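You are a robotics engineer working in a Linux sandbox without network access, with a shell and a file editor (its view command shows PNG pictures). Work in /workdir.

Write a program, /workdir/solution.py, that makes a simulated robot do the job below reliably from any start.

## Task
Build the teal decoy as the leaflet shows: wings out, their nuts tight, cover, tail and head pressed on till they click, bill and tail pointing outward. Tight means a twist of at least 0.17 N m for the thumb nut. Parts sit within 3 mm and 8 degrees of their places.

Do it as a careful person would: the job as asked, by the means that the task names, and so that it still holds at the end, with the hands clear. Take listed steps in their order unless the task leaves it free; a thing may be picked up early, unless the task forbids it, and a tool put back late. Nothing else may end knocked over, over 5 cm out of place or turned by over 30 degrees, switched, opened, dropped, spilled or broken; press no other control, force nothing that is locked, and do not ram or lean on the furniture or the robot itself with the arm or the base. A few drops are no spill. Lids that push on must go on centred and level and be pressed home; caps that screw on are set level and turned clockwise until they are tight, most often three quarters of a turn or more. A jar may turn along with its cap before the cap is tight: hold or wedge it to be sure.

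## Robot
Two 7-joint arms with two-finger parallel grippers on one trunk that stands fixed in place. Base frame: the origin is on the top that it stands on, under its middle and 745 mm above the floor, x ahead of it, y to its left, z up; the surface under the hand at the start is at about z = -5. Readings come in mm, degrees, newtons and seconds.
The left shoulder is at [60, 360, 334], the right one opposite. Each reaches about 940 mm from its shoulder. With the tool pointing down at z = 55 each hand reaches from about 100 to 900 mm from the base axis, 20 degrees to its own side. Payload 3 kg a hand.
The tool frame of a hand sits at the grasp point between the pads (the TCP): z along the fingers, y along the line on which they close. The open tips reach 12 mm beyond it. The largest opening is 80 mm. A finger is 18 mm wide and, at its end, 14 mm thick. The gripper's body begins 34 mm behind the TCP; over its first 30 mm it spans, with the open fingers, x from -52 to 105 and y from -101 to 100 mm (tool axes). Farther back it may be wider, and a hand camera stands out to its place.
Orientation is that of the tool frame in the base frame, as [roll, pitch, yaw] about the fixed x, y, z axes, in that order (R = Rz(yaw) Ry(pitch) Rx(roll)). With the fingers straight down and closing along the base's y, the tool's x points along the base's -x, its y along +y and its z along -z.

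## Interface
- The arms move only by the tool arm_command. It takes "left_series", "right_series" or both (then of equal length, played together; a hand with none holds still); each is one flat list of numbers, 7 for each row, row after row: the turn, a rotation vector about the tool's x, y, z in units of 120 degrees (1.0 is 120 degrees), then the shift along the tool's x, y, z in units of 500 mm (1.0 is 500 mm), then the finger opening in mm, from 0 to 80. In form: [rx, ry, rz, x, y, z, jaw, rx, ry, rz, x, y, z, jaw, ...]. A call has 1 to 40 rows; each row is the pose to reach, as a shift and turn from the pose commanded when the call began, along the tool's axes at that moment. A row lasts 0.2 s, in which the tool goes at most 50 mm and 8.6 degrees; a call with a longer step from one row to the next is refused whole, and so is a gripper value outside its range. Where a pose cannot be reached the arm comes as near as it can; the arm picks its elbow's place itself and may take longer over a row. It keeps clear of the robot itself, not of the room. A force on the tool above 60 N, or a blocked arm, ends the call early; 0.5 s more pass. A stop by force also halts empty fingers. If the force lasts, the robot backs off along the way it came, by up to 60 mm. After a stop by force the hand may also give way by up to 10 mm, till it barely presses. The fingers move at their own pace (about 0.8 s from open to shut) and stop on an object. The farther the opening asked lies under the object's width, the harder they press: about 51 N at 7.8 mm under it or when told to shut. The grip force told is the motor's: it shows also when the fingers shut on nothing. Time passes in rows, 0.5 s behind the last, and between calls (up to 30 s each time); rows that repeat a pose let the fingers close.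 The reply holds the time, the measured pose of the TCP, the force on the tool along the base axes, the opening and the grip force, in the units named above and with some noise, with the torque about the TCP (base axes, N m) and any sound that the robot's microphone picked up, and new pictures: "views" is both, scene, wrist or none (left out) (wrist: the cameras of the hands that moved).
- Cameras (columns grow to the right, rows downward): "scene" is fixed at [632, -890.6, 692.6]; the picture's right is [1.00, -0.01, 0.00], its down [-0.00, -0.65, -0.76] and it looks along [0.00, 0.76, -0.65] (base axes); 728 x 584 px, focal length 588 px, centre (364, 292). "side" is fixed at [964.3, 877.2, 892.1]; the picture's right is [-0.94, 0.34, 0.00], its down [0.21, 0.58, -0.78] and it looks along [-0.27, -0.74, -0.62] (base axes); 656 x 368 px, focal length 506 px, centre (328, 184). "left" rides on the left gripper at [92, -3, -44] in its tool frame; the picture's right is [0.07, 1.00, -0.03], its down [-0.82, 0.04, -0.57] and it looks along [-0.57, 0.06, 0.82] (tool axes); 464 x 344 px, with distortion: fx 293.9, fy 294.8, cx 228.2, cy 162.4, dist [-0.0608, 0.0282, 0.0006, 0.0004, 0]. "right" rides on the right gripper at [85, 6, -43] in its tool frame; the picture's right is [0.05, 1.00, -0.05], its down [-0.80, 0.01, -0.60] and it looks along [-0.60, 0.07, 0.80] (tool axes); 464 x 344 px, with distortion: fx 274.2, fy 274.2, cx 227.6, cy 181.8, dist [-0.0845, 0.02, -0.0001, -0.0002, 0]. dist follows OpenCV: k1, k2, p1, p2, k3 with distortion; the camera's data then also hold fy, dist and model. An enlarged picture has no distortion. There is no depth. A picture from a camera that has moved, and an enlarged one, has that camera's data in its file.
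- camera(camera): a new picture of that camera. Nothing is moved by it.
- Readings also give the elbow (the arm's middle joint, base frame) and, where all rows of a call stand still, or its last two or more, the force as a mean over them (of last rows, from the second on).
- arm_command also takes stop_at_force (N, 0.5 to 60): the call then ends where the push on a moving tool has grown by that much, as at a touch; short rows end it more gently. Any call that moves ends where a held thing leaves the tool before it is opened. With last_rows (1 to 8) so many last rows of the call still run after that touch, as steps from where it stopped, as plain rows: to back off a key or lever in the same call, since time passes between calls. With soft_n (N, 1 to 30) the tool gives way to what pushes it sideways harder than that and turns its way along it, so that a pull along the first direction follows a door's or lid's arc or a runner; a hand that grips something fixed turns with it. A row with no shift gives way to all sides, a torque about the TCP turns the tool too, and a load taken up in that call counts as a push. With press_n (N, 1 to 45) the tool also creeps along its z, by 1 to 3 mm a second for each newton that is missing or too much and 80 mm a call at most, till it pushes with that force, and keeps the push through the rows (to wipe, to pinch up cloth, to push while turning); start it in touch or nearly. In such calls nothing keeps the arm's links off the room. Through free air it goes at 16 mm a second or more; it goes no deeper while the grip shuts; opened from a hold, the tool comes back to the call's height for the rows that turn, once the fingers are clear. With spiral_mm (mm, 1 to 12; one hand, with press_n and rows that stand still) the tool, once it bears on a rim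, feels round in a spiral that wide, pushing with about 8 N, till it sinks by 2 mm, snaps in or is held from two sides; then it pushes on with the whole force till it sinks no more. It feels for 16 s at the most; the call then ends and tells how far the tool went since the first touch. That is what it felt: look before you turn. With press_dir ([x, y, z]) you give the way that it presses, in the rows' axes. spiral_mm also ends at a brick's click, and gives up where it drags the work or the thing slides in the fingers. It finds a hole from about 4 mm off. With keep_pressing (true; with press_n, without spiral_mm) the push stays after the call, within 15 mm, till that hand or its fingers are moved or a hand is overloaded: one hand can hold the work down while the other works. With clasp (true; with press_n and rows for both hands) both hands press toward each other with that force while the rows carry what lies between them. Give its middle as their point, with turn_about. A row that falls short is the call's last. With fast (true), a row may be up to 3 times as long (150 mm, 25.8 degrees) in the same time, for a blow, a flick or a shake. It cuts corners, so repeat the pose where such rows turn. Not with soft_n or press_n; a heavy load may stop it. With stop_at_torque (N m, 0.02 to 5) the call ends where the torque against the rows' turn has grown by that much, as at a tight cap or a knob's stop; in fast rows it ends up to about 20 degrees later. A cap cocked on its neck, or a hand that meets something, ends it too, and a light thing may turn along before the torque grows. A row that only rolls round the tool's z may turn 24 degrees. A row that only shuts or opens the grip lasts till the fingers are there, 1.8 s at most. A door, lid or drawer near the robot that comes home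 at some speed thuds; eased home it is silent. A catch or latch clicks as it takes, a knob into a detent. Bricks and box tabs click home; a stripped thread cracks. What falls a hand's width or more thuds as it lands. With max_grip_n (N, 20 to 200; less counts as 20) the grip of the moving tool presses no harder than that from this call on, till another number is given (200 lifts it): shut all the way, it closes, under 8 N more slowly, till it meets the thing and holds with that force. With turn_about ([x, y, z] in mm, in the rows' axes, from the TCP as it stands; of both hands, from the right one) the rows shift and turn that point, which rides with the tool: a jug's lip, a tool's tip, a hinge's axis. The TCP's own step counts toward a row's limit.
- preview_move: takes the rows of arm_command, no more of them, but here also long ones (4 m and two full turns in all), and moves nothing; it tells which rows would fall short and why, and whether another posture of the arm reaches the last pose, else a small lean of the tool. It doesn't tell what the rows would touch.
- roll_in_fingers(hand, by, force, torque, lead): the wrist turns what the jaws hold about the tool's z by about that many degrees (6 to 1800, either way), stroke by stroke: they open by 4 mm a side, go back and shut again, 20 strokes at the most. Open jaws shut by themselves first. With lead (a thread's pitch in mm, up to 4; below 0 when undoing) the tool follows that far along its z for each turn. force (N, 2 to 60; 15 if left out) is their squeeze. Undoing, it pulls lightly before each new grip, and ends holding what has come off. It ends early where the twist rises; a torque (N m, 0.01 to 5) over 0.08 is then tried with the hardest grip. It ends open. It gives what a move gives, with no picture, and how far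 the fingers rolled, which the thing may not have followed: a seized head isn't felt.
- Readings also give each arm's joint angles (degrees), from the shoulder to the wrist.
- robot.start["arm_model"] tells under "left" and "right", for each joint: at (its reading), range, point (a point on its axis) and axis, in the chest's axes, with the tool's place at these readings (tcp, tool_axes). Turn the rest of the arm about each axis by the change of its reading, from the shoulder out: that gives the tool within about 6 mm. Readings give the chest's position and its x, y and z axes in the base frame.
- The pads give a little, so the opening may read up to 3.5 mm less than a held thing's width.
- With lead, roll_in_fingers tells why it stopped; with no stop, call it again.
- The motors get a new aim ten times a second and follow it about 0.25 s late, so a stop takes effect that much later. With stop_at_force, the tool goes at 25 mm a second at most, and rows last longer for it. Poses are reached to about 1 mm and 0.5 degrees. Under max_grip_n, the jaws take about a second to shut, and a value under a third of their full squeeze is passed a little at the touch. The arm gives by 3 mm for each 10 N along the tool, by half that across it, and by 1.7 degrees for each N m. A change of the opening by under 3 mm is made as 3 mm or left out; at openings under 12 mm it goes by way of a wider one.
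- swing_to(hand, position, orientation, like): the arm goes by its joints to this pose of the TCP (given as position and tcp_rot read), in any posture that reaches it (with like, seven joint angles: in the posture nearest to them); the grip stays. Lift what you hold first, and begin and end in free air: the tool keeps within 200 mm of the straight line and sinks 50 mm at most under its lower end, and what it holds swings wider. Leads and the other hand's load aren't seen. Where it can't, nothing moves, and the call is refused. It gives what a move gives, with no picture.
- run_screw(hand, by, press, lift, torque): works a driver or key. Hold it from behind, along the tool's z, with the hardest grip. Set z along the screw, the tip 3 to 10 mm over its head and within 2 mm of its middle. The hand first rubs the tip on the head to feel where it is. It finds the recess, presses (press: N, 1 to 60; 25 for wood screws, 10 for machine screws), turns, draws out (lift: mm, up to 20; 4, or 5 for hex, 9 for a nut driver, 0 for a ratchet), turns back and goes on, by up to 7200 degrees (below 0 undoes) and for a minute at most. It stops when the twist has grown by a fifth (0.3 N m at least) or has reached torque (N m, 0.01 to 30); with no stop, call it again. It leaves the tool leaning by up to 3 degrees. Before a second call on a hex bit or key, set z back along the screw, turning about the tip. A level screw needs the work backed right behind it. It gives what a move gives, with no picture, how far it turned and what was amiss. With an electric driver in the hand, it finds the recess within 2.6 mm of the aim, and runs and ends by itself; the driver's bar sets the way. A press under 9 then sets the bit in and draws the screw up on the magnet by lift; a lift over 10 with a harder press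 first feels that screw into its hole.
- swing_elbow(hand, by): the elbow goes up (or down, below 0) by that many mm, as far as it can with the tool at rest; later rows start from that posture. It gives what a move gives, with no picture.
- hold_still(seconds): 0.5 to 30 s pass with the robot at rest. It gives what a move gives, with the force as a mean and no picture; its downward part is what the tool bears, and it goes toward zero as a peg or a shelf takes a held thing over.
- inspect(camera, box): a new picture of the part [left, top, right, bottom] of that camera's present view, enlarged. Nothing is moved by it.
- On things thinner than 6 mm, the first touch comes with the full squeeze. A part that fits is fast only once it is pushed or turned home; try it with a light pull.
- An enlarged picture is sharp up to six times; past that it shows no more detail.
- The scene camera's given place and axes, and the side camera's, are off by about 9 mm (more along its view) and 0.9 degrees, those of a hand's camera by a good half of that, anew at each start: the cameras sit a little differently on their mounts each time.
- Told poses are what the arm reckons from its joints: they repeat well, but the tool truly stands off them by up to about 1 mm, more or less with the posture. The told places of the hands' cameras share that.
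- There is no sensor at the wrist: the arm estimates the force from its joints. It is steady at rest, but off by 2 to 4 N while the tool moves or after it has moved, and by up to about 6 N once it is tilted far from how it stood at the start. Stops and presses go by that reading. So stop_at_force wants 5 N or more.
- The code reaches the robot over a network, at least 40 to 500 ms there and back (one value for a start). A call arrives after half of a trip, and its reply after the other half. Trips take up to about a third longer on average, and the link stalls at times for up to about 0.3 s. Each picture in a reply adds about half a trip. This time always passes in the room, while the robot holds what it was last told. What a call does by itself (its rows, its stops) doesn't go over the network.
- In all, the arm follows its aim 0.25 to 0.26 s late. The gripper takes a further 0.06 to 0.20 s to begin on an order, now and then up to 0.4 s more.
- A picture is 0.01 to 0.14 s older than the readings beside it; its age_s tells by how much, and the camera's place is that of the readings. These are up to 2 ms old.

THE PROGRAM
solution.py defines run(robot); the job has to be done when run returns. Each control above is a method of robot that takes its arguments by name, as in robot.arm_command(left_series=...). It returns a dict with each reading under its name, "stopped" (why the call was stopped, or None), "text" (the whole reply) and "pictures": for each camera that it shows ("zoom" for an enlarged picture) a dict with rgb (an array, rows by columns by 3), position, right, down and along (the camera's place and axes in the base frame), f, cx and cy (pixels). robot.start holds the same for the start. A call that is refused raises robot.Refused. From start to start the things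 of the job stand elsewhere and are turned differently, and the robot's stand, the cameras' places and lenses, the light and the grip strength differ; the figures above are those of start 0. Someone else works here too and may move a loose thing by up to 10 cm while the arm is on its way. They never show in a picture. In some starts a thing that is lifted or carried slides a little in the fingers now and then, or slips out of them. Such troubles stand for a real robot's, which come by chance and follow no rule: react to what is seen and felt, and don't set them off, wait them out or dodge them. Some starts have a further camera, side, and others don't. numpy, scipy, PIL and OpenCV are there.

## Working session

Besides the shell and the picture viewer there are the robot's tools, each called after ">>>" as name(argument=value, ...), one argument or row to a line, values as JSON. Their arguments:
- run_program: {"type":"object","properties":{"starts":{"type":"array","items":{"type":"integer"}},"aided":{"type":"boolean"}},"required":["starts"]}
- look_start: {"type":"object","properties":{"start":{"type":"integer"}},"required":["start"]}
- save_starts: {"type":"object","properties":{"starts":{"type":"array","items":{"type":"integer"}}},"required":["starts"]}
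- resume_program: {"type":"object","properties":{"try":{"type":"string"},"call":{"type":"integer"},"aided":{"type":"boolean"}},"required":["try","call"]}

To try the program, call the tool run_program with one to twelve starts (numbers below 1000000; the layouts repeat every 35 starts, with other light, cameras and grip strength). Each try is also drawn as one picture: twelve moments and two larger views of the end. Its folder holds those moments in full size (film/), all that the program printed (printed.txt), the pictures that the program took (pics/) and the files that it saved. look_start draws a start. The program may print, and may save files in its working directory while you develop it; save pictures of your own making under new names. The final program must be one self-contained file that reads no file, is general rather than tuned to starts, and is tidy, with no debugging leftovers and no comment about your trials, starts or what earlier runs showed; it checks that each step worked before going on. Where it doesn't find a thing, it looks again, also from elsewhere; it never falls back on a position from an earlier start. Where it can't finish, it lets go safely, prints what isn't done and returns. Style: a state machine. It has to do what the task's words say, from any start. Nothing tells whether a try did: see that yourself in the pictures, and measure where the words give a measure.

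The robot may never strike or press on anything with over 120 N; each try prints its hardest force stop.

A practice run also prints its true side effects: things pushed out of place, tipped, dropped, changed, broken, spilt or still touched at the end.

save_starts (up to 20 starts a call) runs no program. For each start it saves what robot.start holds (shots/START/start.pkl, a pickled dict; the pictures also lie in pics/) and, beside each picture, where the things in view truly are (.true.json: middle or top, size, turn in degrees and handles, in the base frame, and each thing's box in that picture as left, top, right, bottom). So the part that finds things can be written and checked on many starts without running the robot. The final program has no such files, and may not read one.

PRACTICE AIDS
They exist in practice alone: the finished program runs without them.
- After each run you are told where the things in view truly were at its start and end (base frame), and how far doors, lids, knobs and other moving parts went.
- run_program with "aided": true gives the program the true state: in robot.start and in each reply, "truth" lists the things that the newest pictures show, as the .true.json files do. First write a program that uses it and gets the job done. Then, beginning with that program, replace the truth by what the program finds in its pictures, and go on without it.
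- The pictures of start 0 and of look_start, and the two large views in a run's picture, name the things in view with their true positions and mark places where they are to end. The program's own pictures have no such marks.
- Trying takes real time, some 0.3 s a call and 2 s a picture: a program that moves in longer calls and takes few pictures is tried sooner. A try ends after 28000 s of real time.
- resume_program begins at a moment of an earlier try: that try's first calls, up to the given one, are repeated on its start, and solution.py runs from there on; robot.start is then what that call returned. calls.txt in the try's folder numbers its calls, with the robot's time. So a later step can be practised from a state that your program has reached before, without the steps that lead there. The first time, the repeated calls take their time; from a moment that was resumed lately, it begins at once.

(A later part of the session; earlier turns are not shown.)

```bash
cd /workdir && ls src dev | head -120 && wc -l src/* && cat src/h_job.py
```

```text
dev:
build.py
collect.py
data.py
dims.py
env.py
exp.py
exp_cock.py
exp_hide.py
exp_nut.py
fit_body.py
fit_parts.py
handpic.py
iktest.py
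lib0.py
logs.py
logwrap.py
montage.py
nuts.py
pics.py
replay.py
st.py
stable.py
sub.py
sum.py
sv.py
t1.py
t10.py
t11.py
t12.py
t13.py
t14.py
t15.py
t16.py
t17.py
t18.py
t2.py
t20.py
t21.py
t22.py
t23.py
t24.py
t25.py
t26.py
t27.py
t28.py
t29.py
t3.py
t30.py
t31.py
t32.py
t33.py
t34.py
t35.py
t36.py
t37.py
t38.py
t39.py
t4.py
t40.py
t41.py
t42.py
t43.py
t44.py
t45.py
t46.py
t47.py
t48.py
t49.py
t5.py
t50.py
t6.py
t7.py
t8.py
t9.py
tab.py
tab2.py
tr.sh

src:
a_geom.py
b_parts.py
c_vision.py
d_arms.py
e_bench.py
f_find.py
g_rig.py
h_job.py
   266 src/a_geom.py
   179 src/b_parts.py
   235 src/c_vision.py
   234 src/d_arms.py
   382 src/e_bench.py
   186 src/f_find.py
   213 src/g_rig.py
   442 src/h_job.py
  2137 total


# ---------------------------------------------------------------- the state machine

State = enum.Enum('State', 'SURVEY CHOOSE EXAMINE PLAN DRAG SHOVE PICK HAND_OVER SET_ASIDE ALIGN SEAT PRESS SCREW '
                           'TIGHTEN CHECK REVIEW RECOVER SEARCH GIVE_UP DONE')
PATIENCE = 10  # troubles with one part before the job is given up
ROUNDS = 4     # tries at making a part fast once it is on its peg


class Job:
    """Each state is the method of that name; it gives the next state or raises Trouble."""

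    def __init__(self, robot):
        self.rig = Rig(robot)
        self.robot = robot  # DEV
        self.bench = self.rig.bench
        self.mishaps = Trouble, robot.Refused, ValueError, cv2.error   # the last two: nothing to fit or plan with
        self.leaflet = carry(shift(345), leaflet_shape(90).skin(15))   # all that it may cover, until it is seen
        self.bench.fixtures = self.leaflet
        self.part, self.arm = None, None     # the part in work and the arm that puts it on
        self.holds, self.goal = [], None     # what is left of the plan, and the part's pose on the body
        self.aside = False                   # whether the part only goes to a free spot for now
        self.cramped = None                  # the part that it is taken out of the way of
        self.height, self.rounds = 0.0, 0    # how far the part has still to go down, and the tries at that
        self.troubles = collections.Counter()
        self.fumbles = 0                     # troubles since the part was picked up or put on
        self.misses = 0                      # searches for it that have failed in a row
        self.not_there = collections.defaultdict(list)   # where each part was looked for in vain
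        self.sites = [(360, 450), (360, -450)]           # points known to be on the table

    def run(self):
        state = State.SURVEY
        while state is not State.DONE:
            try:
                state = getattr(self, state.name.lower())()
            except self.mishaps as trouble:
                print('Trouble:', trouble)
                self.troubles[self.part] += 1
                self.fumbles += 1
                state = State.RECOVER if self.troubles[self.part] <= PATIENCE else State.GIVE_UP

    def survey(self):
        """Finds the body, calibrates the cameras and the kit's size on it, and finds everything else."""
        rig, bench = self.rig, self.bench
        scan, bench.hull = self.scan(), body_shape()
        bench.body = Chart(scan, 0).guesses(bench.hull, [Z], range(-20, 11, 6), 1 - footprint([]))[0]
        views, glances = showing(scan, carry(bench.body, circle(40)), 0.9), []
        deck = carry(bench.body, rectangle(-80, 80, -40, 40, 10))
        for arm in rig.arms[::-1]:
            rig.park(bench.other(arm))
            views += rig.circle(arm, bench.hull, bench.body @ shift(z=20), deck,
                                ((330, 15), (170, 35), (240, 50), (320, 40), (180, 45)))
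            rig.travel(arm, arm.vantage((220, 0, 100), 500, -150 * SIDE[arm.name], 50))
            glances.append(rig.view(arm))
        ways = [bench.body @ turn(Z, a) for a in (0, 180)]
        guess = max(ways, key=lambda T: sum(fit(bench.hull, T, [v], spread(6, 6, 0.5, 2), 14)[1] for v in views))
        bench.body, merit, scale = calibrate(bench.hull, guess, views)
        print('   calibrated %.2f %.3f' % (merit, scale), bench.body[:3, 3])  # DEV
        if merit < 0.56 - 0.04 * self.troubles[None]:
            for arm in rig.arms:
                arm.mount[:] = np.eye(4)
            raise Trouble('the body is not found')
        bench.hull, bench.parts, bench.table = bench.hull.scaled(scale), kit(scale), bench.body[2, 3] - DECK * scale
        guesses = [shift(290, y, bench.table) @ turn(Z, yaw) for y in range(-80, 81, 40) for yaw in (-10, 0, 10)]
        T, merit, _ = best(fit(leaflet_shape(), guess, glances, spread(30, 1, 1, 6), 30) for guess in guesses)
        if merit > 0.55:
            self.leaflet = carry(T, leaflet_shape(5).skin(10))
        self.find_parts(scan)
        return State.CHOOSE

    def scan(self):
        """Views of the whole table, from other stations after each trouble."""
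        aside = (0, 0, 15, -15, 30)[self.troubles[self.part] % 5]
        return [view for arm in self.rig.arms for view in self.rig.scan(arm, aside, self.misses > 1)]

    def find_parts(self, scan):
        """Finds the loose parts, the large ones first; the one in work may have fallen anywhere and any way up."""
        bench, chart = self.bench, Chart(scan, self.bench.table)
        loose = sorted(bench.waiting(), key=lambda p: (p is self.part, -p.shape.radius))
        for part in loose:
            part.pose = None
        for part in loose:
            things = bench.things()
            vain = around(self.not_there[part][-2:], 20)
            found = chart.find(part, part.ups, bench.levels, things, 1 - (footprint(things) | vain))
            if found[1] < 0.55 and part is self.part:
                odd = chart.find(part, part.any_ups, bench.levels, things, 1 - (footprint(things[:1]) | vain))
                T, merit = chart.find(part, part.any_ups, [bench.body[2, 3] + 4], things, footprint(things[:1]) & ~vain)
                found = best([found, odd, (T, 0.8 * merit)])
            part.pose = found[0] if found[1] > 0.2 else None
            print('   found', part.name, '%.2f' % found[1], carry(found[0], part.shape.middle), '%.0f' % lean(found[0][:3, 2]))  # DEV
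        boards, bench.spots = chart.ground(bench.things(), self.sites)
        bench.fixtures = np.vstack([self.leaflet, boards])

    def choose(self):
        """Takes up the next part, or first one that the next wing would cover."""
        bench = self.bench
        waiting = bench.waiting()
        if not waiting:
            return State.REVIEW
        later = [part for part in waiting[1:] if 'wing' in waiting[0].name and self.troubles[part] < PATIENCE / 2]
        self.part = next(filter(bench.threatened, later), waiting[0])
        self.aside, self.cramped = False, None
        if self.part.pose is None:
            self.not_there.clear()
            self.misses += 1
            raise Trouble(f'the {self.part.name} is not found')
        return State.EXAMINE

    def examine(self):
        """Looks at the part closely from two sides, or three, to learn just how it lies."""
        rig, bench, part = self.rig, self.bench, self.part
        middle, things = carry(part.pose, part.shape.middle), bench.things(part.shape)
        arm = rig.free_arm(middle)
        arm.jaw = 80
        looks = rig.circle(arm, part.shape, part.pose, carry(part.pose, part.shape.corners),
                           ((200, 35), (200, 45), (200, 25)))
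        views = [next(looks), next(looks)]
        T, merit = fit_part(part, part.pose, views, things)
        if merit < 0.6:
            print('   doubtful %.2f' % merit, carry(T, part.shape.middle), '%.1f' % lean(T[:3, 2]))  # DEV
            views.append(next(looks))
            chart = Chart(views, bench.table)
            guesses = chart.guesses(part.shape, part.any_ups, bench.levels, around([middle], 25), 20)
            T, merit = best(fit_part(part, guess, views, things) for guess in [T, *guesses])
        print('   examined %.2f' % merit, carry(T, part.shape.middle), '%.1f' % lean(T[:3, 2]))  # DEV
        if merit < 0.5:
            self.not_there[part].append(middle)
            self.misses += 1
            raise Trouble(f'the {part.name} is not where it was')
        part.pose, self.not_there[part], self.misses = T, [], 0
        self.sites.append(middle[:2])
        return State.PLAN

    def plan(self):
        """Chooses the holds that bring the part to its place or, failing that, to a better spot."""
        bench, part = self.bench, self.part
        pose = None if bench.holder(part) else part.pose
        due = part is bench.waiting()[0]
        direct = due and not self.aside and bench.plan(part, pose)
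        detour = not direct and bench.plan_aside(part, pose, self.cramped)
        self.holds, self.aside = direct or detour or due and bench.plan(part, pose, handovers=2), bool(detour)
        if self.holds:
            print('   plan', self.aside, [(h.arm.name, round(h.cost, 1), round(h.room, 1), None if h.pose is None else round(lean(-(h.pose @ h.grasp.pose)[:3, 2]))) for h in self.holds])  # DEV
            return self.onward() if pose is None else State.PICK
        if pose is None:
            raise Trouble(f'there is no way to go on with the {part.name} in the hand')
        neighbour = not self.cramped and bench.in_the_way(part)
        if not neighbour:
            return State.DRAG
        self.part, self.cramped = neighbour, part
        return State.EXAMINE

    def drag(self):
        """Drags the decoy by its cover off a part that lies close to it, or that its wings may hide."""
        rig, bench, lost = self.rig, self.bench, self.misses > 0
        self.misses += lost
        drag = self.troubles[self.part] < PATIENCE and bench.plan_drag(None if lost else self.part)
        if not drag:
            return State.SEARCH if lost else State.SHOVE
        self.troubles[self.part] += 1
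        (_, arm, grasp, pose, room), end = drag
        print('   drag', arm.name, twist_between(bench.body, end) * [1, 1, 1, 57, 57, 57], room)  # DEV
        rig.park(bench.other(arm))
        arm.jaw = grasp.width + 6 + min(room, 10)
        rig.travel(arm, pose @ grasp.pose @ shift(z=-STANDOFF))
        rig.take(arm, bench.cover, grasp, pose)
        arm.part, in_hand = None, invert(arm.pose) @ bench.body
        arm.feel(shift(z=-0.5) @ end @ invert(in_hand), 12, step=5)
        T = arm.pose @ in_hand
        bench.move_body(shift(*T[:2, 3], end[2, 3]) @ turn(Z, heading(T[:, 0])))
        rig.let_go(arm)
        return State.RECOVER

    def shove(self):
        """Shoves a part that the hands cannot get round out into the open."""
        rig, part = self.rig, self.part
        shove = self.bench.plan_shove(part)
        self.troubles[part] += 1
        if not shove or self.troubles[part] > PATIENCE:
            raise Trouble(f'there is no way to handle the {part.name}')
        arm, above, behind, end = shove
        rig.make_room(arm, behind[:3, 3])
        arm.grip(0)
        rig.travel(arm, above)
        if arm.feel(behind, 6) < 6:
            arm.feel(shift(z=1) @ end @ invert(behind) @ arm.pose, 6, step=4)
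        arm.glide(frame(8 * unit((behind - end)[:3, 3]) + 10 * Z) @ arm.pose)
        return State.RECOVER

    def onward(self):
        """The state for the next hold of the plan, now that the present one is taken."""
        del self.holds[0]
        return State.HAND_OVER if len(self.holds) > 1 else State.SET_ASIDE if self.aside else State.ALIGN

    def pick(self):
        """Takes the part up, after a last look from just above it."""
        rig, bench, part, (_, arm, grasp, pose, room) = self.rig, self.bench, self.part, self.holds[0]
        grasp.cost += 1
        rig.make_room(arm, pose[:3, 3])
        arm.jaw = min(80, grasp.width + 6 + min(room, 10))
        rig.travel(arm, pose @ grasp.pose @ shift(z=-STANDOFF))
        view = rig.look(arm, carry(pose, part.shape.corners))
        T, merit, _ = fit(part.shape, pose, [view], spread(1.5, 0.3, 0.2, 1), 4, bench.things(part.shape))
        print('   last look %.2f' % merit, twist_between(pose, T) * [1, 1, 1, 57, 57, 57])  # DEV
        if merit < 0.45:
            raise Trouble(f'the {part.name} is not where it was')
        rig.take(arm, part, grasp, T)
        self.arm, self.fumbles = arm, 0
        lifts = (step for step in (30 * Z - 15 * arm.pose[:3, 2], 25 * Z) if bench.leeway(arm, step).min() > 1)
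        rig.lift(arm, frame(next(lifts, 10 * Z)) @ arm.pose)
        rig.draw_in(arm)
        return self.onward()

    def hand_over(self):
        """Passes the part to the other hand, which takes it from another side."""
        rig, part, (_, taker, grasp, pose, _) = self.rig, self.part, self.holds[0]
        giver = self.bench.holder(part)
        rig.park(taker)
        rig.travel(giver, pose @ giver.grasp.pose)
        taker.jaw = grasp.width + 10
        rig.travel(taker, pose @ grasp.pose @ shift(z=-70))
        T = rig.gauge(part, False)
        if room_between(giver.grasp, grasp) < 0.5:
            raise Trouble(f'the {part.name} has slid in the fingers')
        rig.take(taker, part, grasp, T)
        rig.let_go(giver, 70)
        rig.park(giver)
        return self.onward()

    def set_aside(self):
        """Puts the part down on a free spot."""
        rig, part, (_, arm, grasp, pose, _) = self.rig, self.part, self.holds[0]
        rig.make_room(arm, pose[:3, 3])
        target = pose @ grasp.pose
        rig.travel(arm, shift(z=30) @ target)
        if arm.feel(shift(z=-BOARD - 10) @ target, 6) < 2:
            arm.glide(shift(z=30) @ target)
            self.bench.spots[cdist(self.bench.spots[:, :2], [pose[:2, 3]])[:, 0] < 80, 3] = 0
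            raise Trouble(f'nothing bears the {part.name} there')
        part.pose = arm.pose @ invert(grasp.pose)
        rig.let_go(arm)
        self.troubles[part] += 1
        return State.CHOOSE if self.troubles[part] <= PATIENCE else State.GIVE_UP

    def align(self):
        """Holds the part just over its place, as both cameras see it."""
        rig, bench, part, (_, arm, grasp, pose, _) = self.rig, self.bench, self.part, self.holds[0]
        self.arm, self.goal = arm, invert(bench.body) @ pose
        rig.make_room(arm, pose[:3, 3], 300)
        hover = shift(z=part.depth + 28) @ pose
        rig.travel(arm, hover @ arm.grasp.pose)
        bench.other(arm).jaw = 80
        rig.face(bench.other(arm), part.shape, hover, 330, 65 - 10 * (self.fumbles % 3), [arm.pose @ arm.camera])
        rig.gauge(part, True)
        if max(gap(grasp.pose, arm.grasp.pose)) > 2 and not bench.seats(part, [(arm, arm.grasp)]):
            raise Trouble(f'the {part.name} has slid in the fingers')
        arm.glide(shift(z=part.depth + 24) @ bench.body @ self.goal @ arm.grasp.pose)
        return State.SEAT

    def seated(self):
        """The tool's pose with the part home."""
        return self.bench.body @ self.goal @ self.arm.grasp.pose

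    def seat(self):
        """Lowers the part into its pocket or onto its peg by feel, and pushes it on while it cannot turn."""
        rig, part, arm, target = self.rig, self.part, self.arm, self.seated()
        enough = 2 if part.fastening == 'rest' else part.depth - 1.8
        arm.heard, tare = '', arm.force
        self.height = rig.lower(arm, target, enough)
        if self.height >= enough:
            rig.lift(arm, shift(z=part.depth + 24 - self.height) @ arm.pose)
            raise Trouble(f'the {part.name} does not go into its place')
        if part.fastening == 'screw':
            rig.park(self.bench.other(arm))
        part.pose, part.mounted, self.fumbles, self.rounds = self.bench.body @ self.goal, True, 0, 0
        if part.fastening == 'screw':
            return State.SCREW
        if part.fastening == 'click':
            arm.part, centred = None, np.linalg.norm(carry(arm.grasp.pose, 7 * Z)[:2]) < 8
            arm.bear_down(target, tare, 18 if centred else 8)
            if centred and arm.pose[2, 3] < target[2, 3] + 6:
                arm.bear_down(target, tare, 46)
        rig.let_go(arm)
        part.fast = part.fastening == 'rest' or arm.clicked
        return State.CHECK

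    def press(self):
        """Presses on top of the part with the shut fingers until it clicks."""
        rig, part = self.rig, self.part
        skin = part.shape.skin(1.5)
        crown = skin[np.linalg.norm(skin[:, :2], axis=1) < 8, 2].max() * Z
        home = carry(self.bench.body @ self.goal, crown)
        above = shift(*carry(part.pose, crown)[:2], home[2] + 22)
        arm = self.arm = rig.free_arm(home)
        arm.jaw, arm.heard = 0, ''
        rig.travel(arm, *[above @ turn(Y, 180 - slant) @ turn(Z, roll) @ shift(z=-TIP)
                          for slant in (0, 8, 16) for roll in (0, 60, -60)])
        tare, target = arm.force, frame(home, arm.pose[:3, :3]) @ shift(z=-TIP)
        arm.feel(shift(z=-27) @ arm.pose)
        print('   top at %.1f' % (arm.pose - target)[2, 3])  # DEV
        arm.bear_down(target, tare, 49)
        arm.glide(shift(z=STANDOFF) @ arm.pose)
        part.fast |= arm.clicked
        return State.CHECK

    def straddle(self):
        """Brings an open hand over the nut on its stud; gives the poses in which the other could wedge."""
        hold, wedges = self.bench.plan_twist(self.part)
        if not hold:
            raise Trouble(f'the {self.part.name} is out of reach')
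        self.arm, self.goal = hold.arm, self.part.goals[0]
        self.arm.grasp, self.arm.jaw = hold.grasp, hold.grasp.width + 12
        self.rig.park(self.bench.other(self.arm))
        self.rig.travel(self.arm, shift(z=30) @ self.seated())
        return wedges

    def screw(self):
        """Runs the nut down its stud with a light grip, to just short of where it could take the body along."""
        if not self.arm.part:
            self.straddle()
            self.arm.feel(shift(z=self.height) @ self.seated(), step=4)
        arm, turns = self.arm, self.height / PITCH
        arm.part = None
        for _ in range(8):
            rolled, snug = arm.roll(360 * float(np.clip(turns - 0.3, 0.1, 2)), 18, SNUG)
            turns -= rolled / 360
            print('   turns %.1f' % turns, arm.pose[:3, 3] - self.seated()[:3, 3])  # DEV
            if snug or turns < 0.5:
                break
            arm.glide(frame(self.seated()[:3, 3] + max(turns - 0.5, 0) * PITCH * Z, arm.pose[:3, :3]))
        wing = self.bench.parts[self.bench.parts.index(self.part) - 2]
        wing.pose = self.bench.body @ wing.goals[0]   # the nut draws it level
        arm.glide(shift(z=STANDOFF) @ arm.pose)
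        return State.CHECK

    def twist(self, strokes, squeeze, torque):
        """Turns the nut by short strokes from one start; tells whether the twist has reached the torque."""
        for stroke in strokes:
            self.arm.feel(self.seated(), step=4)
            if self.arm.roll(stroke, squeeze, torque)[1]:
                return True
        return False

    def tighten(self):
        """Turns the nut snug and then, with the full grip, well past tight, while the other hand wedges the decoy."""
        wedges = self.straddle()
        arm, other, part = self.arm, self.bench.other(self.arm), self.part
        other.grip(0)
        wedging = next(filter(None, (self.bench.route(other, T @ shift(z=-30)) for T in wedges)), None)
        if wedging:
            other.sweep(wedging)
        wedged = (wedging and max(gap(other.pose, wedging[-1])) < 4
                  and other.feel(wedging[-1] @ shift(z=30), 6, step=4) < 5)
        print('   wedged', bool(wedged), other.pose[:3, 3] - self.seated()[:3, 3], '%.0f' % lean(-other.pose[:3, 2]))  # DEV
        strokes, excess = ([STROKE] * 3, 0.12) if wedged else ([STROKE / 3], 0.05)
        self.twist([STROKE] * (16 // self.rounds), 18, SNUG)
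        part.fast = self.twist(strokes, 60, TIGHT + excess / self.rounds)
        if wedging:
            other.glide(other.pose @ shift(z=-30))
            self.rig.park(other)
        arm.glide(shift(z=STANDOFF) @ arm.pose)
        return State.CHECK

    def check(self):
        """Makes sure by eye that the part sits in its place, and has it pressed or turned on until it is fast."""
        part = self.part
        seen = self.rig.sight_mounted(self.arm, part, 40 - 12 * (self.fumbles % 3))
        on_body = invert(self.bench.body) @ part.pose
        self.goal = min(part.goals, key=lambda goal: gap(goal, on_body)[1])
        self.height, angle = gap(self.goal, on_body)
        cocked = part.fastening == 'click' and not self.rounds and lean(on_body[:3, 2]) > 2
        if seen and self.height < 2.5 and angle < 7.5 and not cocked and (part.fast or self.rounds == ROUNDS):
            return State.CHOOSE
        amiss = part.fastening == 'rest' or self.height > part.depth + 2 or angle > 20
        if not seen or amiss and not self.fumbles:
            part.mounted = self.fumbles < 2
            raise Trouble(f'the {part.name} is not seen in its place')
        askew = part.fastening == 'click' and abs(heading(on_body[:, 0] @ self.goal)) > 5
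        if amiss or askew and not part.fast and self.troubles[part] < PATIENCE / 2:
            self.troubles[part] += 1
            part.mounted = False
            return State.PLAN
        self.rounds += 1
        if self.rounds > ROUNDS:
            return State.GIVE_UP
        return State.PRESS if part.fastening == 'click' else State.SCREW if self.height > 1.5 else State.TIGHTEN

    def review(self):
        """Takes the hands away from the finished decoy."""
        for arm in self.rig.arms:
            self.rig.park(arm)
        doubts = [part.name for part in self.bench.parts if not part.fast]
        print('In place, but not found to be fast: ' + ', '.join(doubts) if doubts else 'The decoy is built.')
        return State.DONE

    def recover(self):
        """After any trouble: finds the body anew, and goes on with the part if it is still in a hand."""
        rig, bench = self.rig, self.bench
        if not self.part:
            return State.SURVEY
        for arm in rig.arms:
            arm.confirm_hold()
            if not arm.part and arm.width > arm.jaw + 3:
                arm.grip(arm.width + 10)
        arm = rig.free_arm(bench.body[:3, 3])
        rig.park(arm)
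        arm.jaw = 80
        shape, stations = bench.assembly()[0], ((400, 15), (400, 30), (400, 30))
        views = list(rig.circle(arm, shape, bench.body, carry(bench.body, circle(200)), stations))
        guesses = [bench.body] + Chart(views, bench.table).guesses(shape, [Z], [bench.table], 1 - footprint([]), 3)
        fits = [fit(shape, T @ turn(Z, a), views, spread(4, 0.5, 0.05, 2), 8, count=500)
                for T in guesses for a in (0, 180)]
        T, merit, _ = best(fits)
        print('   body anew', np.array([f[1] for f in fits]), twist_between(bench.body, T) * [1, 1, 1, 57, 57, 57])  # DEV
        if merit < 0.43 - 0.04 * self.troubles[self.part]:
            raise Trouble('the body is not found')
        bench.move_body(T)
        if not bench.holder(self.part):
            return State.CHECK if self.part.mounted else State.DRAG if self.misses == 3 else State.SEARCH
        self.aside = self.aside or self.fumbles > 2
        return State.PLAN

    def search(self):
        """Looks the table over again."""
        self.find_parts(self.scan())
        return State.CHOOSE

    def give_up(self):
        """Puts down what is held, takes the hands away and tells what is left to do."""
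        print('Not done:', ', '.join(p.name for p in self.bench.parts or kit(1) if p is self.part or not p.mounted))
        for step, arm in itertools.product((self.rig.put_down, self.rig.park), self.rig.arms):
            try:
                step(arm)
            except self.mishaps as trouble:
                print('Trouble:', trouble)
        return State.DONE


def run(robot):
    Job(robot).run()
```

```bash
cd /workdir && grep -n "pop" runs/03*/out.txt | head -20; cat src/d_arms.py
```

```text
runs/032_start229/out.txt:242:      [482 arm_command] heard: pop
runs/032_start229/out.txt:257:      [553 arm_command] heard: pop


# ---------------------------------------------------------------- the arms

class Trouble(Exception):
    """A step did not come out as it should."""


PALM = np.array([[(-24, -105, -110), (24, 105, -31)], [(-35, -105, -110), (35, 105, -82)],
                 [(-56, -25, -83), (-20, 25, -35)], [(20, -14, -98), (90, 14, -52)],
                 [(62, -30, -80), (122, 30, -26)], [(-50, -50, -260), (50, 50, -100)],
                 [(20, 20, -145), (85, 85, -95)]], float)
TIP = 12.0
FINGER = np.array([[(-9, 0, -6), (9, 14, TIP)], [(-10.5, 2, -14), (10.5, 20, -6)], [(-10.5, 9, -34), (10.5, 26, -14)]])
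BALL = ellipsoid([1, 1, 1]).skin(0.3)
REST = np.array([0, 0, 0, 110, 0, 70, -45.0])
ROW_MM, ROW_DEGREES = 44, 7.4
STROKE = 45   # degrees through which a nut is twisted with the full grip
GIVE = np.array([0.18, 0.18, 0.35])   # mm for each newton on the tool


def hand_boxes(opening, shut=None, swept=False):
    """Boxes in the tool frame that hold the hand as it closes from opening to shut; swept, also its way in."""
    finger = FINGER + np.outer([opening if shut is None else shut, opening], Y) / 2
    boxes = np.concatenate([PALM, finger, np.sort(finger * [1, -1, 1], axis=1)])
    boxes[:, 0, 2] -= 70 * swept
    return boxes


def box_distance(boxes, points, cap=40.0):
    """Least distance between any of the boxes and any of the points, or the cap if that is less."""
    points = points[((points > boxes[:, 0].min(0) - cap) & (points < boxes[:, 1].max(0) + cap)).all(1)]
    beyond = np.maximum(np.maximum(boxes[:, 0] - points[:, None], points[:, None] - boxes[:, 1]), 0)
    return np.sqrt(np.einsum('ijk,ijk->ij', beyond, beyond).min(initial=cap ** 2))


@functools.lru_cache(maxsize=None)
def hand_shape(opening):
    return Shape([block(*box.T.ravel()) for box in hand_boxes(opening)])


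def line(start, end, step=ROW_MM, eased=True):
    """Poses along the straight way to the end, at most a step apart."""
    distance, angle = gap(start, end)
    count = int(max(distance / step, angle / ROW_DEGREES) * (np.pi / 2 if eased else 1)) + 1
    shares = np.arange(1, count + 1) / count
    twist = twist_between(start, end)
    return [nudge(start, s * twist) for s in (np.sin(shares * np.pi / 2) ** 2 if eased else shares)]


class Arm:
    """One arm with its hand and camera.  Both arms share the latest readings."""

    def __init__(self, robot, name, readings):
        self.robot, self.name, self.readings = robot, name, readings
        model = readings['arm_model'][name]
        chest = frame(readings['chest position'], np.transpose(readings['chest axes']))
        self.axes, self.points = unit(np.array(model['axis']) @ chest[:3, :3].T), carry(chest, model['point'])
        self.at, self.limits = np.array(model['at']), np.transpose(model['range'])
        self.tool = chest @ frame(model['tcp'], Rotation.from_matrix(np.transpose(model['tool_axes'])).as_matrix())
        self.lens = robot.camera(camera=name)['pictures'][name]
        self.camera = invert(self.pose) @ camera_pose(self.lens)
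        self.mount = np.eye(4)
        self.jaw = min(self.width, 80.0)
        self.part, self.grasp = None, None
        self.heard = ''

    @property
    def pose(self):
        axes = Rotation.from_euler('xyz', self.readings[self.name + '_tcp_rot'], degrees=True).as_matrix()
        return frame(self.readings[self.name + '_position'], axes)

    @property
    def joints(self):
        return np.array(self.readings[self.name + '_joint angles'])

    @property
    def width(self):
        return self.readings[self.name + '_width']

    @property
    def force(self):
        return np.array(self.readings[self.name + '_ft_force'])

    @property
    def clicked(self):
        return 'snap' in self.heard or 'click' in self.heard

    def forward(self, joints):
        """For rows of joint angles: the tool's poses, and the joints' axes and points."""
        T = np.tile(np.eye(4), (len(joints), 1, 1))
        axes, points = [], []
        for axis, point, angles in zip(self.axes, self.points, np.radians(joints - self.at).T):
            axes.append(T[:, :3, :3] @ axis)
            points.append(T[:, :3, :3] @ point + T[:, :3, 3])
            T[:, :3, :3] = T[:, :3, :3] @ Rotation.from_rotvec(np.outer(angles, axis)).as_matrix()
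            T[:, :3, 3] = points[-1] - T[:, :3, :3] @ point
        return T @ self.tool, np.stack(axes, 1), np.stack(points, 1)

    def solve(self, poses):
        """Joint angles, elbow up, for each pose, and their strain, which is infinite out of reach."""
        poses = np.asarray(poses)
        joints = np.tile(REST, (len(poses), 1))
        low, high = self.limits
        for k in range(24):
            T, axes, points = self.forward(joints)
            miss = np.c_[(poses[:, :3, 3] - T[:, :3, 3]) / 400, poses[:, :3, 2] - T[:, :3, 2]]
            J = np.concatenate([np.cross(axes, T[:, None, :3, 3] - points) / 400, np.cross(axes, T[:, None, :3, 2])], 2)
            pull = 0.05 * 0.7 ** k * np.array([0.15, 0.01, 1, 0.01, 0.15, 0.05, 1])
            slope = (J @ miss[:, :, None])[:, :, 0] - pull * np.radians(joints - REST)
            step = np.degrees(np.linalg.solve(J @ J.transpose(0, 2, 1) + np.diag(2 * pull), slope[:, :, None]))[:, :, 0]
            joints = np.clip(joints + step / np.maximum(abs(step).max(1, keepdims=True) / 20, 1), low, high)
        roll = np.degrees(np.arctan2(*[(poses[:, :3, 0] * T[:, :3, k]).sum(1) for k in (1, 0)]))
        middle = (low + high) / 2
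        joints[:, 6] = middle[6] + wrap(joints[:, 6] + roll * np.sign(self.axes[6] @ self.tool[:3, 2]) - middle[6])
        spare = np.c_[np.minimum(joints - low, high - joints), 3 * (joints[:, 3] - 32)]
        spare[:, 3] *= 2
        reached = (np.linalg.norm(miss, axis=1) < 0.004) & (spare.min(1) > 14)
        strain = ((20 / np.maximum(spare, 1)) ** 2).sum(1) + (joints[:, 2] / 60) ** 2 + (joints[:, 4] / 120) ** 2
        return joints, np.where(reached, strain, np.inf)

    def links(self, joints):
        """Middles and radii of balls that hold the arm from the shoulder to the wrist."""
        _, (axes,), (points,) = self.forward(joints[None])
        shoulder, elbow, wrist = points[[0, 3, 5]]
        middles = np.vstack([np.linspace(shoulder, elbow, 4)[1:], np.linspace(elbow, wrist, 5)[1:4],
                             wrist + np.outer([-45, 45], axes[5])])
        return middles, np.array([90, 100, 100, 90, 85, 95, 70, 70])

    def boxes(self):
        """Boxes in the tool frame that hold the hand and its load."""
        boxes = hand_boxes(max(self.width, self.jaw), self.width if self.part else min(self.width, self.jaw))
        for solid in self.part.shape.solids if self.part else ():
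            corners = carry(invert(self.grasp.pose), solid.rings.reshape(-1, 3))
            boxes = np.concatenate([boxes, [(corners.min(0), corners.max(0))]])
        return boxes

    def skin(self, pose=None, joints=None):
        """Points on the hand and the arm, as they stand or in another posture."""
        middles, radii = self.links(self.joints if joints is None else joints)
        hand = carry(self.pose if pose is None else pose, hand_shape(round(self.width)).skin(10))
        return np.vstack([hand, (middles[:, None] + radii[:, None, None] * BALL).reshape(-1, 3)])

    def call(self, control, **arguments):
        reply = getattr(self.robot, control)(**arguments)
        self.readings.update(reply)
        self.heard += reply.get('heard') or ''
        self.confirm_hold()
        return reply

    def confirm_hold(self):
        stop = self.readings.get('stopped') or ''
        told = 'left the tool' in stop and f'{self.name} hand' in stop
        if self.part and (told or self.width < self.grasp.width / 2 - 1):
            part, self.part = self.part, None
            part.pose, part.mounted = None, False
            raise Trouble(f'the {part.name} slipped out of the {self.name} hand')

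    def rows(self, poses):
        steps = [invert(self.pose) @ T for T in poses]
        numbers = [np.r_[np.degrees(rotvec(T)) / 120, T[:3, 3] / 500, self.jaw] for T in steps]
        return {self.name + '_series': np.ravel(numbers).tolist()}

    def follow(self, poses, **options):
        """Plays the poses as rows, in as many calls as they need; gives the last reply."""
        while True:
            count = next((k for k, T in enumerate(poses[:40]) if gap(self.pose, T)[1] > 160), 40)
            reply = self.call('arm_command', **self.rows(poses[:count]), **options)
            poses = poses[count:]
            if reply['stopped'] or not poses:
                return reply
            poses = line(self.pose, poses[0], eased=False) + poses[1:]

    def glide(self, target):
        """A straight move through free air."""
        self.sweep(line(self.pose, target))

    def sweep(self, poses):
        reply = self.follow(poses)
        if reply['stopped']:
            raise Trouble(f'the {self.name} arm was stopped: {reply["stopped"]}')

    def feel(self, target, force=8.0, step=2.0):
        """A slow straight move that ends at a touch; gives how far it stayed short of the target."""
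        way = unit(target[:3, 3] - self.pose[:3, 3])
        self.follow(line(self.pose, target, step, eased=False), stop_at_force=force)
        return (target[:3, 3] - self.pose[:3, 3]) @ way

    def push(self, newtons, tare, over=None):
        """One step toward a push straight down; the tool gives way to the side unless it is to stay over a pose."""
        step = (self.force - tare - newtons * Z) * GIVE
        if over is not None:
            step[:2] += 0.8 * (over - self.pose)[:2, 3]
        self.follow([frame(share * np.clip(step, -3.5, 3.5)) @ self.pose for share in (0.5, 1)])

    def bear_down(self, home, tare, most):
        """Pushes ever harder toward a pose, till something clicks or up to so many newtons."""
        for _ in range(14):
            newtons = self.force[2] - tare[2]
            if self.clicked or newtons > most or self.pose[2, 3] < home[2, 3] - 4:
                break
            self.push(newtons + 6.5, tare, home if self.width < 5 else None)
            print('   press', self.force - tare, self.pose[:3, 3] - home[:3, 3])  # DEV

    def roll(self, degrees, squeeze, torque):
        """Turns a nut clockwise in the fingers; gives the degrees rolled and whether the twist reached the torque."""
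        reply = self.call('roll_in_fingers', hand=self.name, by=degrees, force=squeeze, torque=torque, lead=PITCH)
        self.jaw = self.width
        return reply['fingers rolled'], 'rose to the torque' in (reply['stopped'] or '')

    def grip(self, opening):
        self.jaw = float(np.clip(opening, 0, 80))
        self.follow([self.pose] * 3)

    def vantage(self, point, distance, bearing, slant):
        """The tool's pose for a look at the point along a bearing, slanted from straight down."""
        camera = frame(point) @ turn(Z, bearing) @ turn(Y, -slant) @ frame(axes=np.c_[Y, X, -Z]) @ shift(z=-distance)
        return camera @ invert(self.camera)

    def box_round(self, points):
        """The part of this camera's view that holds the points."""
        local = carry(invert(self.pose @ self.camera @ self.mount), points)
        rays = np.clip(local[:, :2] / np.maximum(local[:, 2:], 5), -1, 1)
        rays *= 1 + self.lens['dist'][0] * (rays ** 2).sum(1, keepdims=True)
        pixels = rays * self.lens['f'] + [self.lens['cx'], self.lens['cy']]
        return np.array([pixels.min(0), pixels.max(0)]) / self.lens['rgb'].shape[1::-1]

    def picture(self, box=((0, 0), (1, 1))):
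        """An enlarged picture; the box's corners are given as shares of the view."""
        low, high = np.clip(box, 0, 1)
        half = np.maximum(high - low, 0.15) / 2
        middle = np.clip((low + high) / 2, half, 1 - half)
        corners = np.array([middle - half, middle + half]) * (np.array(self.lens['rgb'].shape[1::-1]) - 1)
        return self.robot.inspect(camera=self.name, box=[int(v) for v in corners.ravel()])['pictures']['zoom']
```

```bash
cd /workdir && sed -n 215,300p runs/032_start229/out.txt | cut -c1-220; cat src/g_rig.py
```

```text
RECOVER left nut  #354 t=1096
   body anew [0.52 0.29 0.53 0.29 0.29 0.53 0.53 0.29] [ 0.03 -0.13 -0.27 -0.04 -0.05  0.01]
SEARCH left nut  #363 t=1131
   found head 0.14 [509.7  602.23  12.59] 86
   found tail 0.72 [459.72 281.82  23.59] 1
   found left nut 0.29 [435.96 240.95  20.68] 95
CHOOSE left nut  #394 t=1160
EXAMINE left nut  #394 t=1160
   doubtful 0.10 [426.21 240.62  20.06] 89.0
   examined 0.37 [429.   263.02  -2.4 ] 81.0
Trouble: the left nut is not where it was
RECOVER left nut  #401 t=1213
   body anew [0.53 0.32 0.53 0.32 0.32 0.53 0.53 0.31] [ 0.    0.24  0.14 -0.    0.    0.02]
SEARCH left nut  #409 t=1244
   found head 0.12 [451.88 285.7   29.79] 96
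   found tail 0.73 [459.99 281.87  23.63] 1
   found left nut 0.49 [ 566.45 -330.48   11.19] 97
CHOOSE left nut  #461 t=1290
EXAMINE left nut  #461 t=1290
   doubtful 0.18 [ 567.4  -328.91    4.44] 105.9
   examined 0.26 [ 567.97 -330.5    -0.13] 60.5
Trouble: the left nut is not where it was
RECOVER left nut  #468 t=1344
   body anew [0.52 0.32 0.53 0.31 0.29 0.52 0.53 0.3 ] [ 0.01 -0.14 -0.11 -0.    0.    0.02]
DRAG left nut  #475 t=1375
   drag right [  0.     0.     0.     0.    -0.01 -59.69] 3.330800237498146
   took 50.5 51.3 [ 1.5 -0.9 -0.8] [1.08 0.62]
      [482 arm_command] heard: pop
      [483 arm_command] heard: snap
RECOVER left nut  #484 t=1401
   body anew [0.53 0.31 0.53 0.32 0.53 0.31 0.53 0.31] [-0.16  0.43  0.18  0.    0.    0.61]
SEARCH left nut  #492 t=1425
   found head 0.56 [ 733.81 -112.74   15.18] 94
   found tail 0.72 [459.87 282.01  23.92] 1
   found left nut 0.52 [625.3  152.02   3.5 ] 1
CHOOSE left nut  #543 t=1468
EXAMINE left nut  #543 t=1468
   examined 0.75 [624.77 151.28   2.72] 0.2
PLAN left nut  #547 t=1495
DRAG left nut  #547 t=1495
   drag left [-129.9   -75.      0.      0.     -0.     59.69] 3.3308002374978116
   took 50.5 51.3 [-1.4  0.4  0.7] [0.57 0.38]
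      [553 arm_command] heard: pop
RECOVER left nut  #555 t=1528
   body anew [0.45 0.27 0.45 0.26 0.45 0.26 0.26 0.45] [ 1.13  0.15  0.25  0.   -0.   -0.93]
SEARCH left nut  #563 t=1552
   found head 0.58 [ 734.62 -112.65   14.43] 94
   found tail 0.72 [459.85 281.71  23.83] 2
   found left nut 0.48 [625.33 152.02   3.37] 1
CHOOSE left nut  #595 t=1588
EXAMINE left nut  #595 t=1588
   examined 0.77 [624.87 151.27   2.63] 0.2
PLAN left nut  #599 t=1625
   plan False [('left', 0.7, 6.9, 0), ('left', 0.8, 5.9, 0)]
PICK left nut  #599 t=1625
   last look 0.75 [-0.31 -0.07  0.14  0.    0.05 -0.19]
   took 23.2 24.7 [-1.1  0.5  0.9] [0.92 0.43]
   lifted [ 0.   0.5 -1.3]
ALIGN left nut  #606 t=1640
   body merit 0.48 [ 0.07 -0.62  0.18  0.01  0.06 -0.29]
   body merit 0.55 [-0.51  0.55 -0.21  0.   -0.01  0.31]
   held merit - 0.64 [-0.06 -0.33 -0.15  0.24  0.07 -0.  ]
SEAT left nut  #611 t=1650
      [612 arm_command] stopped in row 17 (left hand): the force on the tool changed by as much as was asked; the commanded pose now lies on the row's line, as far along as the tool got
   short 6.0 [-0.3  1.3  1.1] [-0.09 -0.07  6.02]
SCREW left nut  #614 t=1662
      [615 roll_in_fingers] fingers rolled: 720.0 | strokes: 6
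   turns 4.0 [-1.49  0.33  4.42]
      [617 roll_in_fingers] fingers rolled: 720.0 | strokes: 6
   turns 2.0 [-1.29  0.63  1.22]
      [619 roll_in_fingers] fingers rolled: 619.0 | strokes: 5
   turns 0.3 [-0.99  1.83  2.02]
CHECK left nut  #620 t=1824
   body merit 0.63 [-0.66  2.92 -0.05 -0.02  0.   -0.07]
   body merit 0.57 [ 0.02 -0.91  0.36 -0.    0.    0.84]
   check 0.73 [ 0.09 -0.78  0.3  -0.34 -0.03  1.32]
TIGHTEN left nut  #627 t=1849
   wedged True [  40.21 -213.57  -22.99] 0
      [633 roll_in_fingers] fingers rolled: 45.0 | strokes: 1
      [635 roll_in_fingers] fingers rolled: 45.0 | strokes: 1
      [637 roll_in_fingers] fingers rolled: 45.0 | strokes: 1
      [639 roll_in_fingers] fingers rolled: 45.0 | strokes: 1
      [641 roll_in_fingers] fingers rolled: 45.0 | strokes: 1
      [643 roll_in_fingers] fingers rolled: 45.0 | strokes: 1
      [645 roll_in_fingers] fingers rolled: 45.0 | strokes: 1
      [647 roll_in_fingers] fingers rolled: 45.0 | strokes: 1


# ---------------------------------------------------------------- moving about and looking

class Rig:
    """The two arms at the bench: the moves and looks that the job's states are made of."""

    def __init__(self, robot):
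        readings = dict(robot.start)
        self.arms = [Arm(robot, name, readings) for name in HANDS]
        self.bench = Bench(self.arms)

    def park(self, arm):
        """Takes an arm out of the way and back to its usual posture; a part that it holds stays over the table."""
        x, y, z = (430, 330, 260) if arm.part else (470, 540, 300)
        home = shift(x, SIDE[arm.name] * y, z) @ turn(Y, 180)
        for _ in range(5):
            if max(gap(arm.pose, home)) < 5:
                break
            arm.sweep(self.bench.route(arm, home) or line(arm.pose, self.bench.way_out(arm)))
        else:
            raise Trouble(f'the {arm.name} arm finds no way out')
        usual = arm.solve([home])[0][0]
        if abs(usual - arm.joints).max() > 12:
            arm.call('swing_to', hand=arm.name, position=home[:3, 3].tolist(), orientation=[180, 0, 180],
                     like=usual.tolist())

    def travel(self, arm, *targets):
        """Takes a hand to the first of the targets that there is a way to."""
        targets = list(itertools.compress(targets, arm.solve(targets)[1] < np.inf))
        if abs(wrap(arm.solve([arm.pose])[0][0] - arm.joints)).max() > 35:
            self.park(arm)
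        for hindrance in (None, self.bench.other(arm), arm):
            if hindrance:
                self.park(hindrance)
            for target in targets[:4]:
                path = self.bench.route(arm, target)
                if path:
                    arm.sweep(path)
                    if max(gap(arm.pose, target)) > 8:
                        raise Trouble(f'the {arm.name} arm fell short')
                    return
        raise Trouble(f'the {arm.name} arm finds no way')

    def view(self, arm, box=((0, 0), (1, 1))):
        other = self.bench.other(arm)
        fingers = Shape(hand_shape(round(arm.width)).pieces[len(PALM):])
        return View(arm.picture(box), arm.mount, [(fingers, arm.pose), (hand_shape(round(other.width)), other.pose)])

    def look(self, arm, points, margin=12):
        """A view of the points and what lies within the margin of them."""
        grown = np.reshape(points, (-1, 1, 3)) + margin * np.vstack([np.eye(3), -np.eye(3)])
        return self.view(arm, arm.box_round(grown.reshape(-1, 3)))

    def face(self, arm, shape, T, distance, slant, unlike=()):
        """Brings a hand's camera to where it sees a thing well."""
        poses = self.bench.vantages(arm, shape, T, distance, slant, unlike)
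        if not poses:
            raise Trouble(f'the {arm.name} camera has no place to look from')
        self.travel(arm, *poses)

    def make_room(self, arm, point, radius=450):
        """Parks the other arm if it is near a point where this one is to work."""
        other = self.bench.other(arm)
        if np.linalg.norm(other.pose[:2, 3] - point[:2]) < radius:
            self.park(other)

    def free_arm(self, point):
        """The empty hand on the point's side of the table, with room made for it."""
        arm = min(self.arms, key=lambda a: (a.part is not None, -SIDE[a.name] * point[1]))
        self.make_room(arm, point)
        return arm

    def scan(self, arm, aside, wide):
        """Views from above of an arm's half of the table, if wide up to its foot; aside shifts the stations."""
        self.park(self.bench.other(arm))
        side, views = SIDE[arm.name], []
        arm.jaw = 80
        stations = (570, 150, 30, 12), (610, 300, 0, 22), (570, 350, -35, 12), (300, 300, 0, -15), (300, 430, 0, 0)
        for x, y, bearing, slant in stations if wide else stations[:3]:
            point = x, side * (y + aside * (y - 250) / 30), 0
            self.travel(arm, *[arm.vantage(point, 430, side * bearing + a, slant) for a in (aside, 0)])
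            views += [self.view(arm, np.add([(0, 0), (0.5, 0.5)], corner))
                      for corner in itertools.product((0, 0.5), repeat=2)]
        return views

    def circle(self, arm, shape, T, points, stations):
        """Views of the points around a thing, one by one from several sides; stations are distances and slants."""
        cameras = []
        for distance, slant in stations:
            self.face(arm, shape, T, distance, slant, cameras)
            cameras.append(arm.pose @ arm.camera)
            yield self.look(arm, points, 18)

    def surroundings(self, part, pose):
        """Points that span a part and the deck around its place."""
        deck = carry(self.bench.body @ shift(*0.6 * part.goals[0][:2, 3]), circle(60))
        return np.vstack([carry(pose, part.shape.corners), deck])

    def sight_body(self, views, part, pose):
        """Brings the body's pose up to date, trusting the last view most, and makes the views agree on it."""
        bench, sightings = self.bench, []
        for view in views:
            shape, wings = bench.assembly(part)
            T, merit, _ = fit(shape, bench.body, [view], spread(2, 0.6, 0.08, 1.5), 6, [(part.shape, pose), *wings],
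                              count=700)
            print('   body merit %.2f' % merit, twist_between(bench.body, T) * [1, 1, 1, 57, 57, 57])  # DEV
            if merit > 0.38:
                bench.move_body(T)
                sightings.append((view, T))
        if not sightings:
            raise Trouble('the body is not where it was')
        for view, T in sightings:
            view.told = bench.body @ invert(T) @ view.told

    def gauge(self, part, on_body):
        """Measures with both cameras how a part sits in the hand; on_body, also where the body is under it."""
        bench = self.bench
        arm = bench.holder(part)
        arm.confirm_hold()
        guess = arm.pose @ invert(arm.grasp.pose)
        points = self.surroundings(part, guess) if on_body else carry(guess, part.shape.corners)
        views = [self.look(a, points, 16) for a in (bench.other(arm), arm)]
        if on_body:
            self.sight_body(views, part, guess)
        T, merit = fit_held(part.shape, guess, arm.pose, views, bench.things(), 0.3 if on_body else 1.5)
        print('   held merit - %.2f' % merit, twist_between(invert(arm.pose) @ guess, invert(arm.pose) @ T) * [1, 1, 1, 57, 57, 57])  # DEV
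        if merit < 0.4:
            raise Trouble(f'the {part.name} is not made out in the hand')
        arm.grasp = Grasp(invert(T) @ arm.pose, arm.grasp.width, 0, arm.grasp.firm)
        return T

    def sight_mounted(self, arm, part, slant):
        """Brings the poses of the body and of a part on it up to date; tells whether the part is made out."""
        bench, stations = self.bench, ((240, slant), (240, slant + 15))
        self.make_room(arm, part.pose[:3, 3])
        arm.jaw = 80
        views = list(self.circle(arm, part.shape, part.pose, self.surroundings(part, part.pose), stations))
        self.sight_body(views, part, part.pose)
        T, merit, _ = fit(part.shape, part.pose, views, spread(1, 3, 2.5, 2.5), 6, bench.things(part.shape), 0.3)
        print('   check %.2f' % merit, min((twist_between(np.eye(4), invert(bench.body @ g) @ T) * [1, 1, 1, 57, 57, 57] for g in part.goals), key=np.linalg.norm))  # DEV
        if merit > 0.4:
            part.pose = T
        return merit > 0.4

    def take(self, arm, part, grasp, pose):
        """Moves the open hand in to a grasp on the part and closes it; backs out again if that fails."""
        target = pose @ grasp.pose
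        before = target @ shift(z=(arm.pose[:3, 3] - target[:3, 3]) @ target[:3, 2])
        opening = arm.jaw
        arm.glide(before)
        if arm.feel(target, step=4) < 4:
            arm.grip(0)
            print('   took', arm.width, '%.1f' % grasp.width, arm.force, np.array(gap(arm.pose, target)))  # DEV
            if -6 < arm.width - grasp.width < 3:
                arm.part, arm.grasp = part, Grasp(invert(pose) @ arm.pose, grasp.width, 0, grasp.firm)
                return
            arm.grip(opening)
        arm.glide(before)
        raise Trouble(f'the fingers did not get hold of the {part.name}')

    def lift(self, arm, target):
        """Lifts a held part; if the body comes up with it, sets both down again and lets go."""
        part, start, tare = arm.part, arm.pose, arm.force
        arm.glide(target)
        print('   lifted', arm.force - tare)  # DEV
        if arm.force[2] - tare[2] < -6.5:
            arm.feel(start, 15)
            self.let_go(arm)
            part.pose, part.mounted = start @ invert(arm.grasp.pose), True
            raise Trouble(f'the {part.name} is stuck')

    def draw_in(self, arm):
        """Draws a part that has just been lifted away from the table's far edge, if there is room to do it low."""
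        back = np.clip(arm.pose[0, 3] - 560, 0, 90)
        for step in [rise * Z - back * X for rise in (10, 35, 60) if back > 50]:
            if self.bench.leeway(arm, step).min() > 10 and arm.solve([frame(step) @ arm.pose])[1][0] < np.inf:
                arm.glide(frame(step) @ arm.pose)
                return

    def let_go(self, arm, back=STANDOFF):
        """Opens the hand, though not so far that the backs of its fingers jam, and draws it back."""
        arm.part = None
        arm.grip(max(arm.width, arm.grasp.width) + 6)
        if arm.width < arm.jaw - 0.7:
            arm.grip(min(arm.width - 1.2, arm.jaw - 3))
            print('   eased', arm.width)  # DEV
        arm.glide(arm.pose @ shift(z=-back))

    def put_down(self, arm):
        """Sets down whatever a hand holds, as it is held: on a free spot if there is a way to one."""
        if arm.part:
            middle = carry(arm.pose @ invert(arm.grasp.pose), arm.part.shape.middle)
            targets = [frame(spot + 150 * Z - middle) @ arm.pose for spot in self.bench.free_spots(arm.part)]
            arm.sweep(next(filter(None, (self.bench.route(arm, T) for T in targets)), [arm.pose]))
            arm.feel(shift(z=self.bench.table - arm.pose[2, 3]) @ arm.pose, 6, step=5)
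            self.let_go(arm)

    def lower(self, arm, target, enough):
        """Feels a held part down until it is near enough to the target; gives how far above that it stays."""
        tare = arm.force
        for attempt in range(3):
            if attempt == 1:
                for _ in range(4):
                    arm.push(12, tare)
            if attempt == 2:
                arm.follow([arm.pose] * 3, press_n=10, spiral_mm=3, press_dir=(-arm.pose[2, :3]).tolist())
            arm.feel(frame([*arm.pose[:2, 3], target[2, 3] - 6], target[:3, :3]) if attempt else shift(z=-6) @ target)
            short = arm.pose[2, 3] - target[2, 3]
            print('   short %.1f' % short, arm.force, twist_between(target, arm.pose)[:3])  # DEV
            if short < enough:
                break
        return short
```

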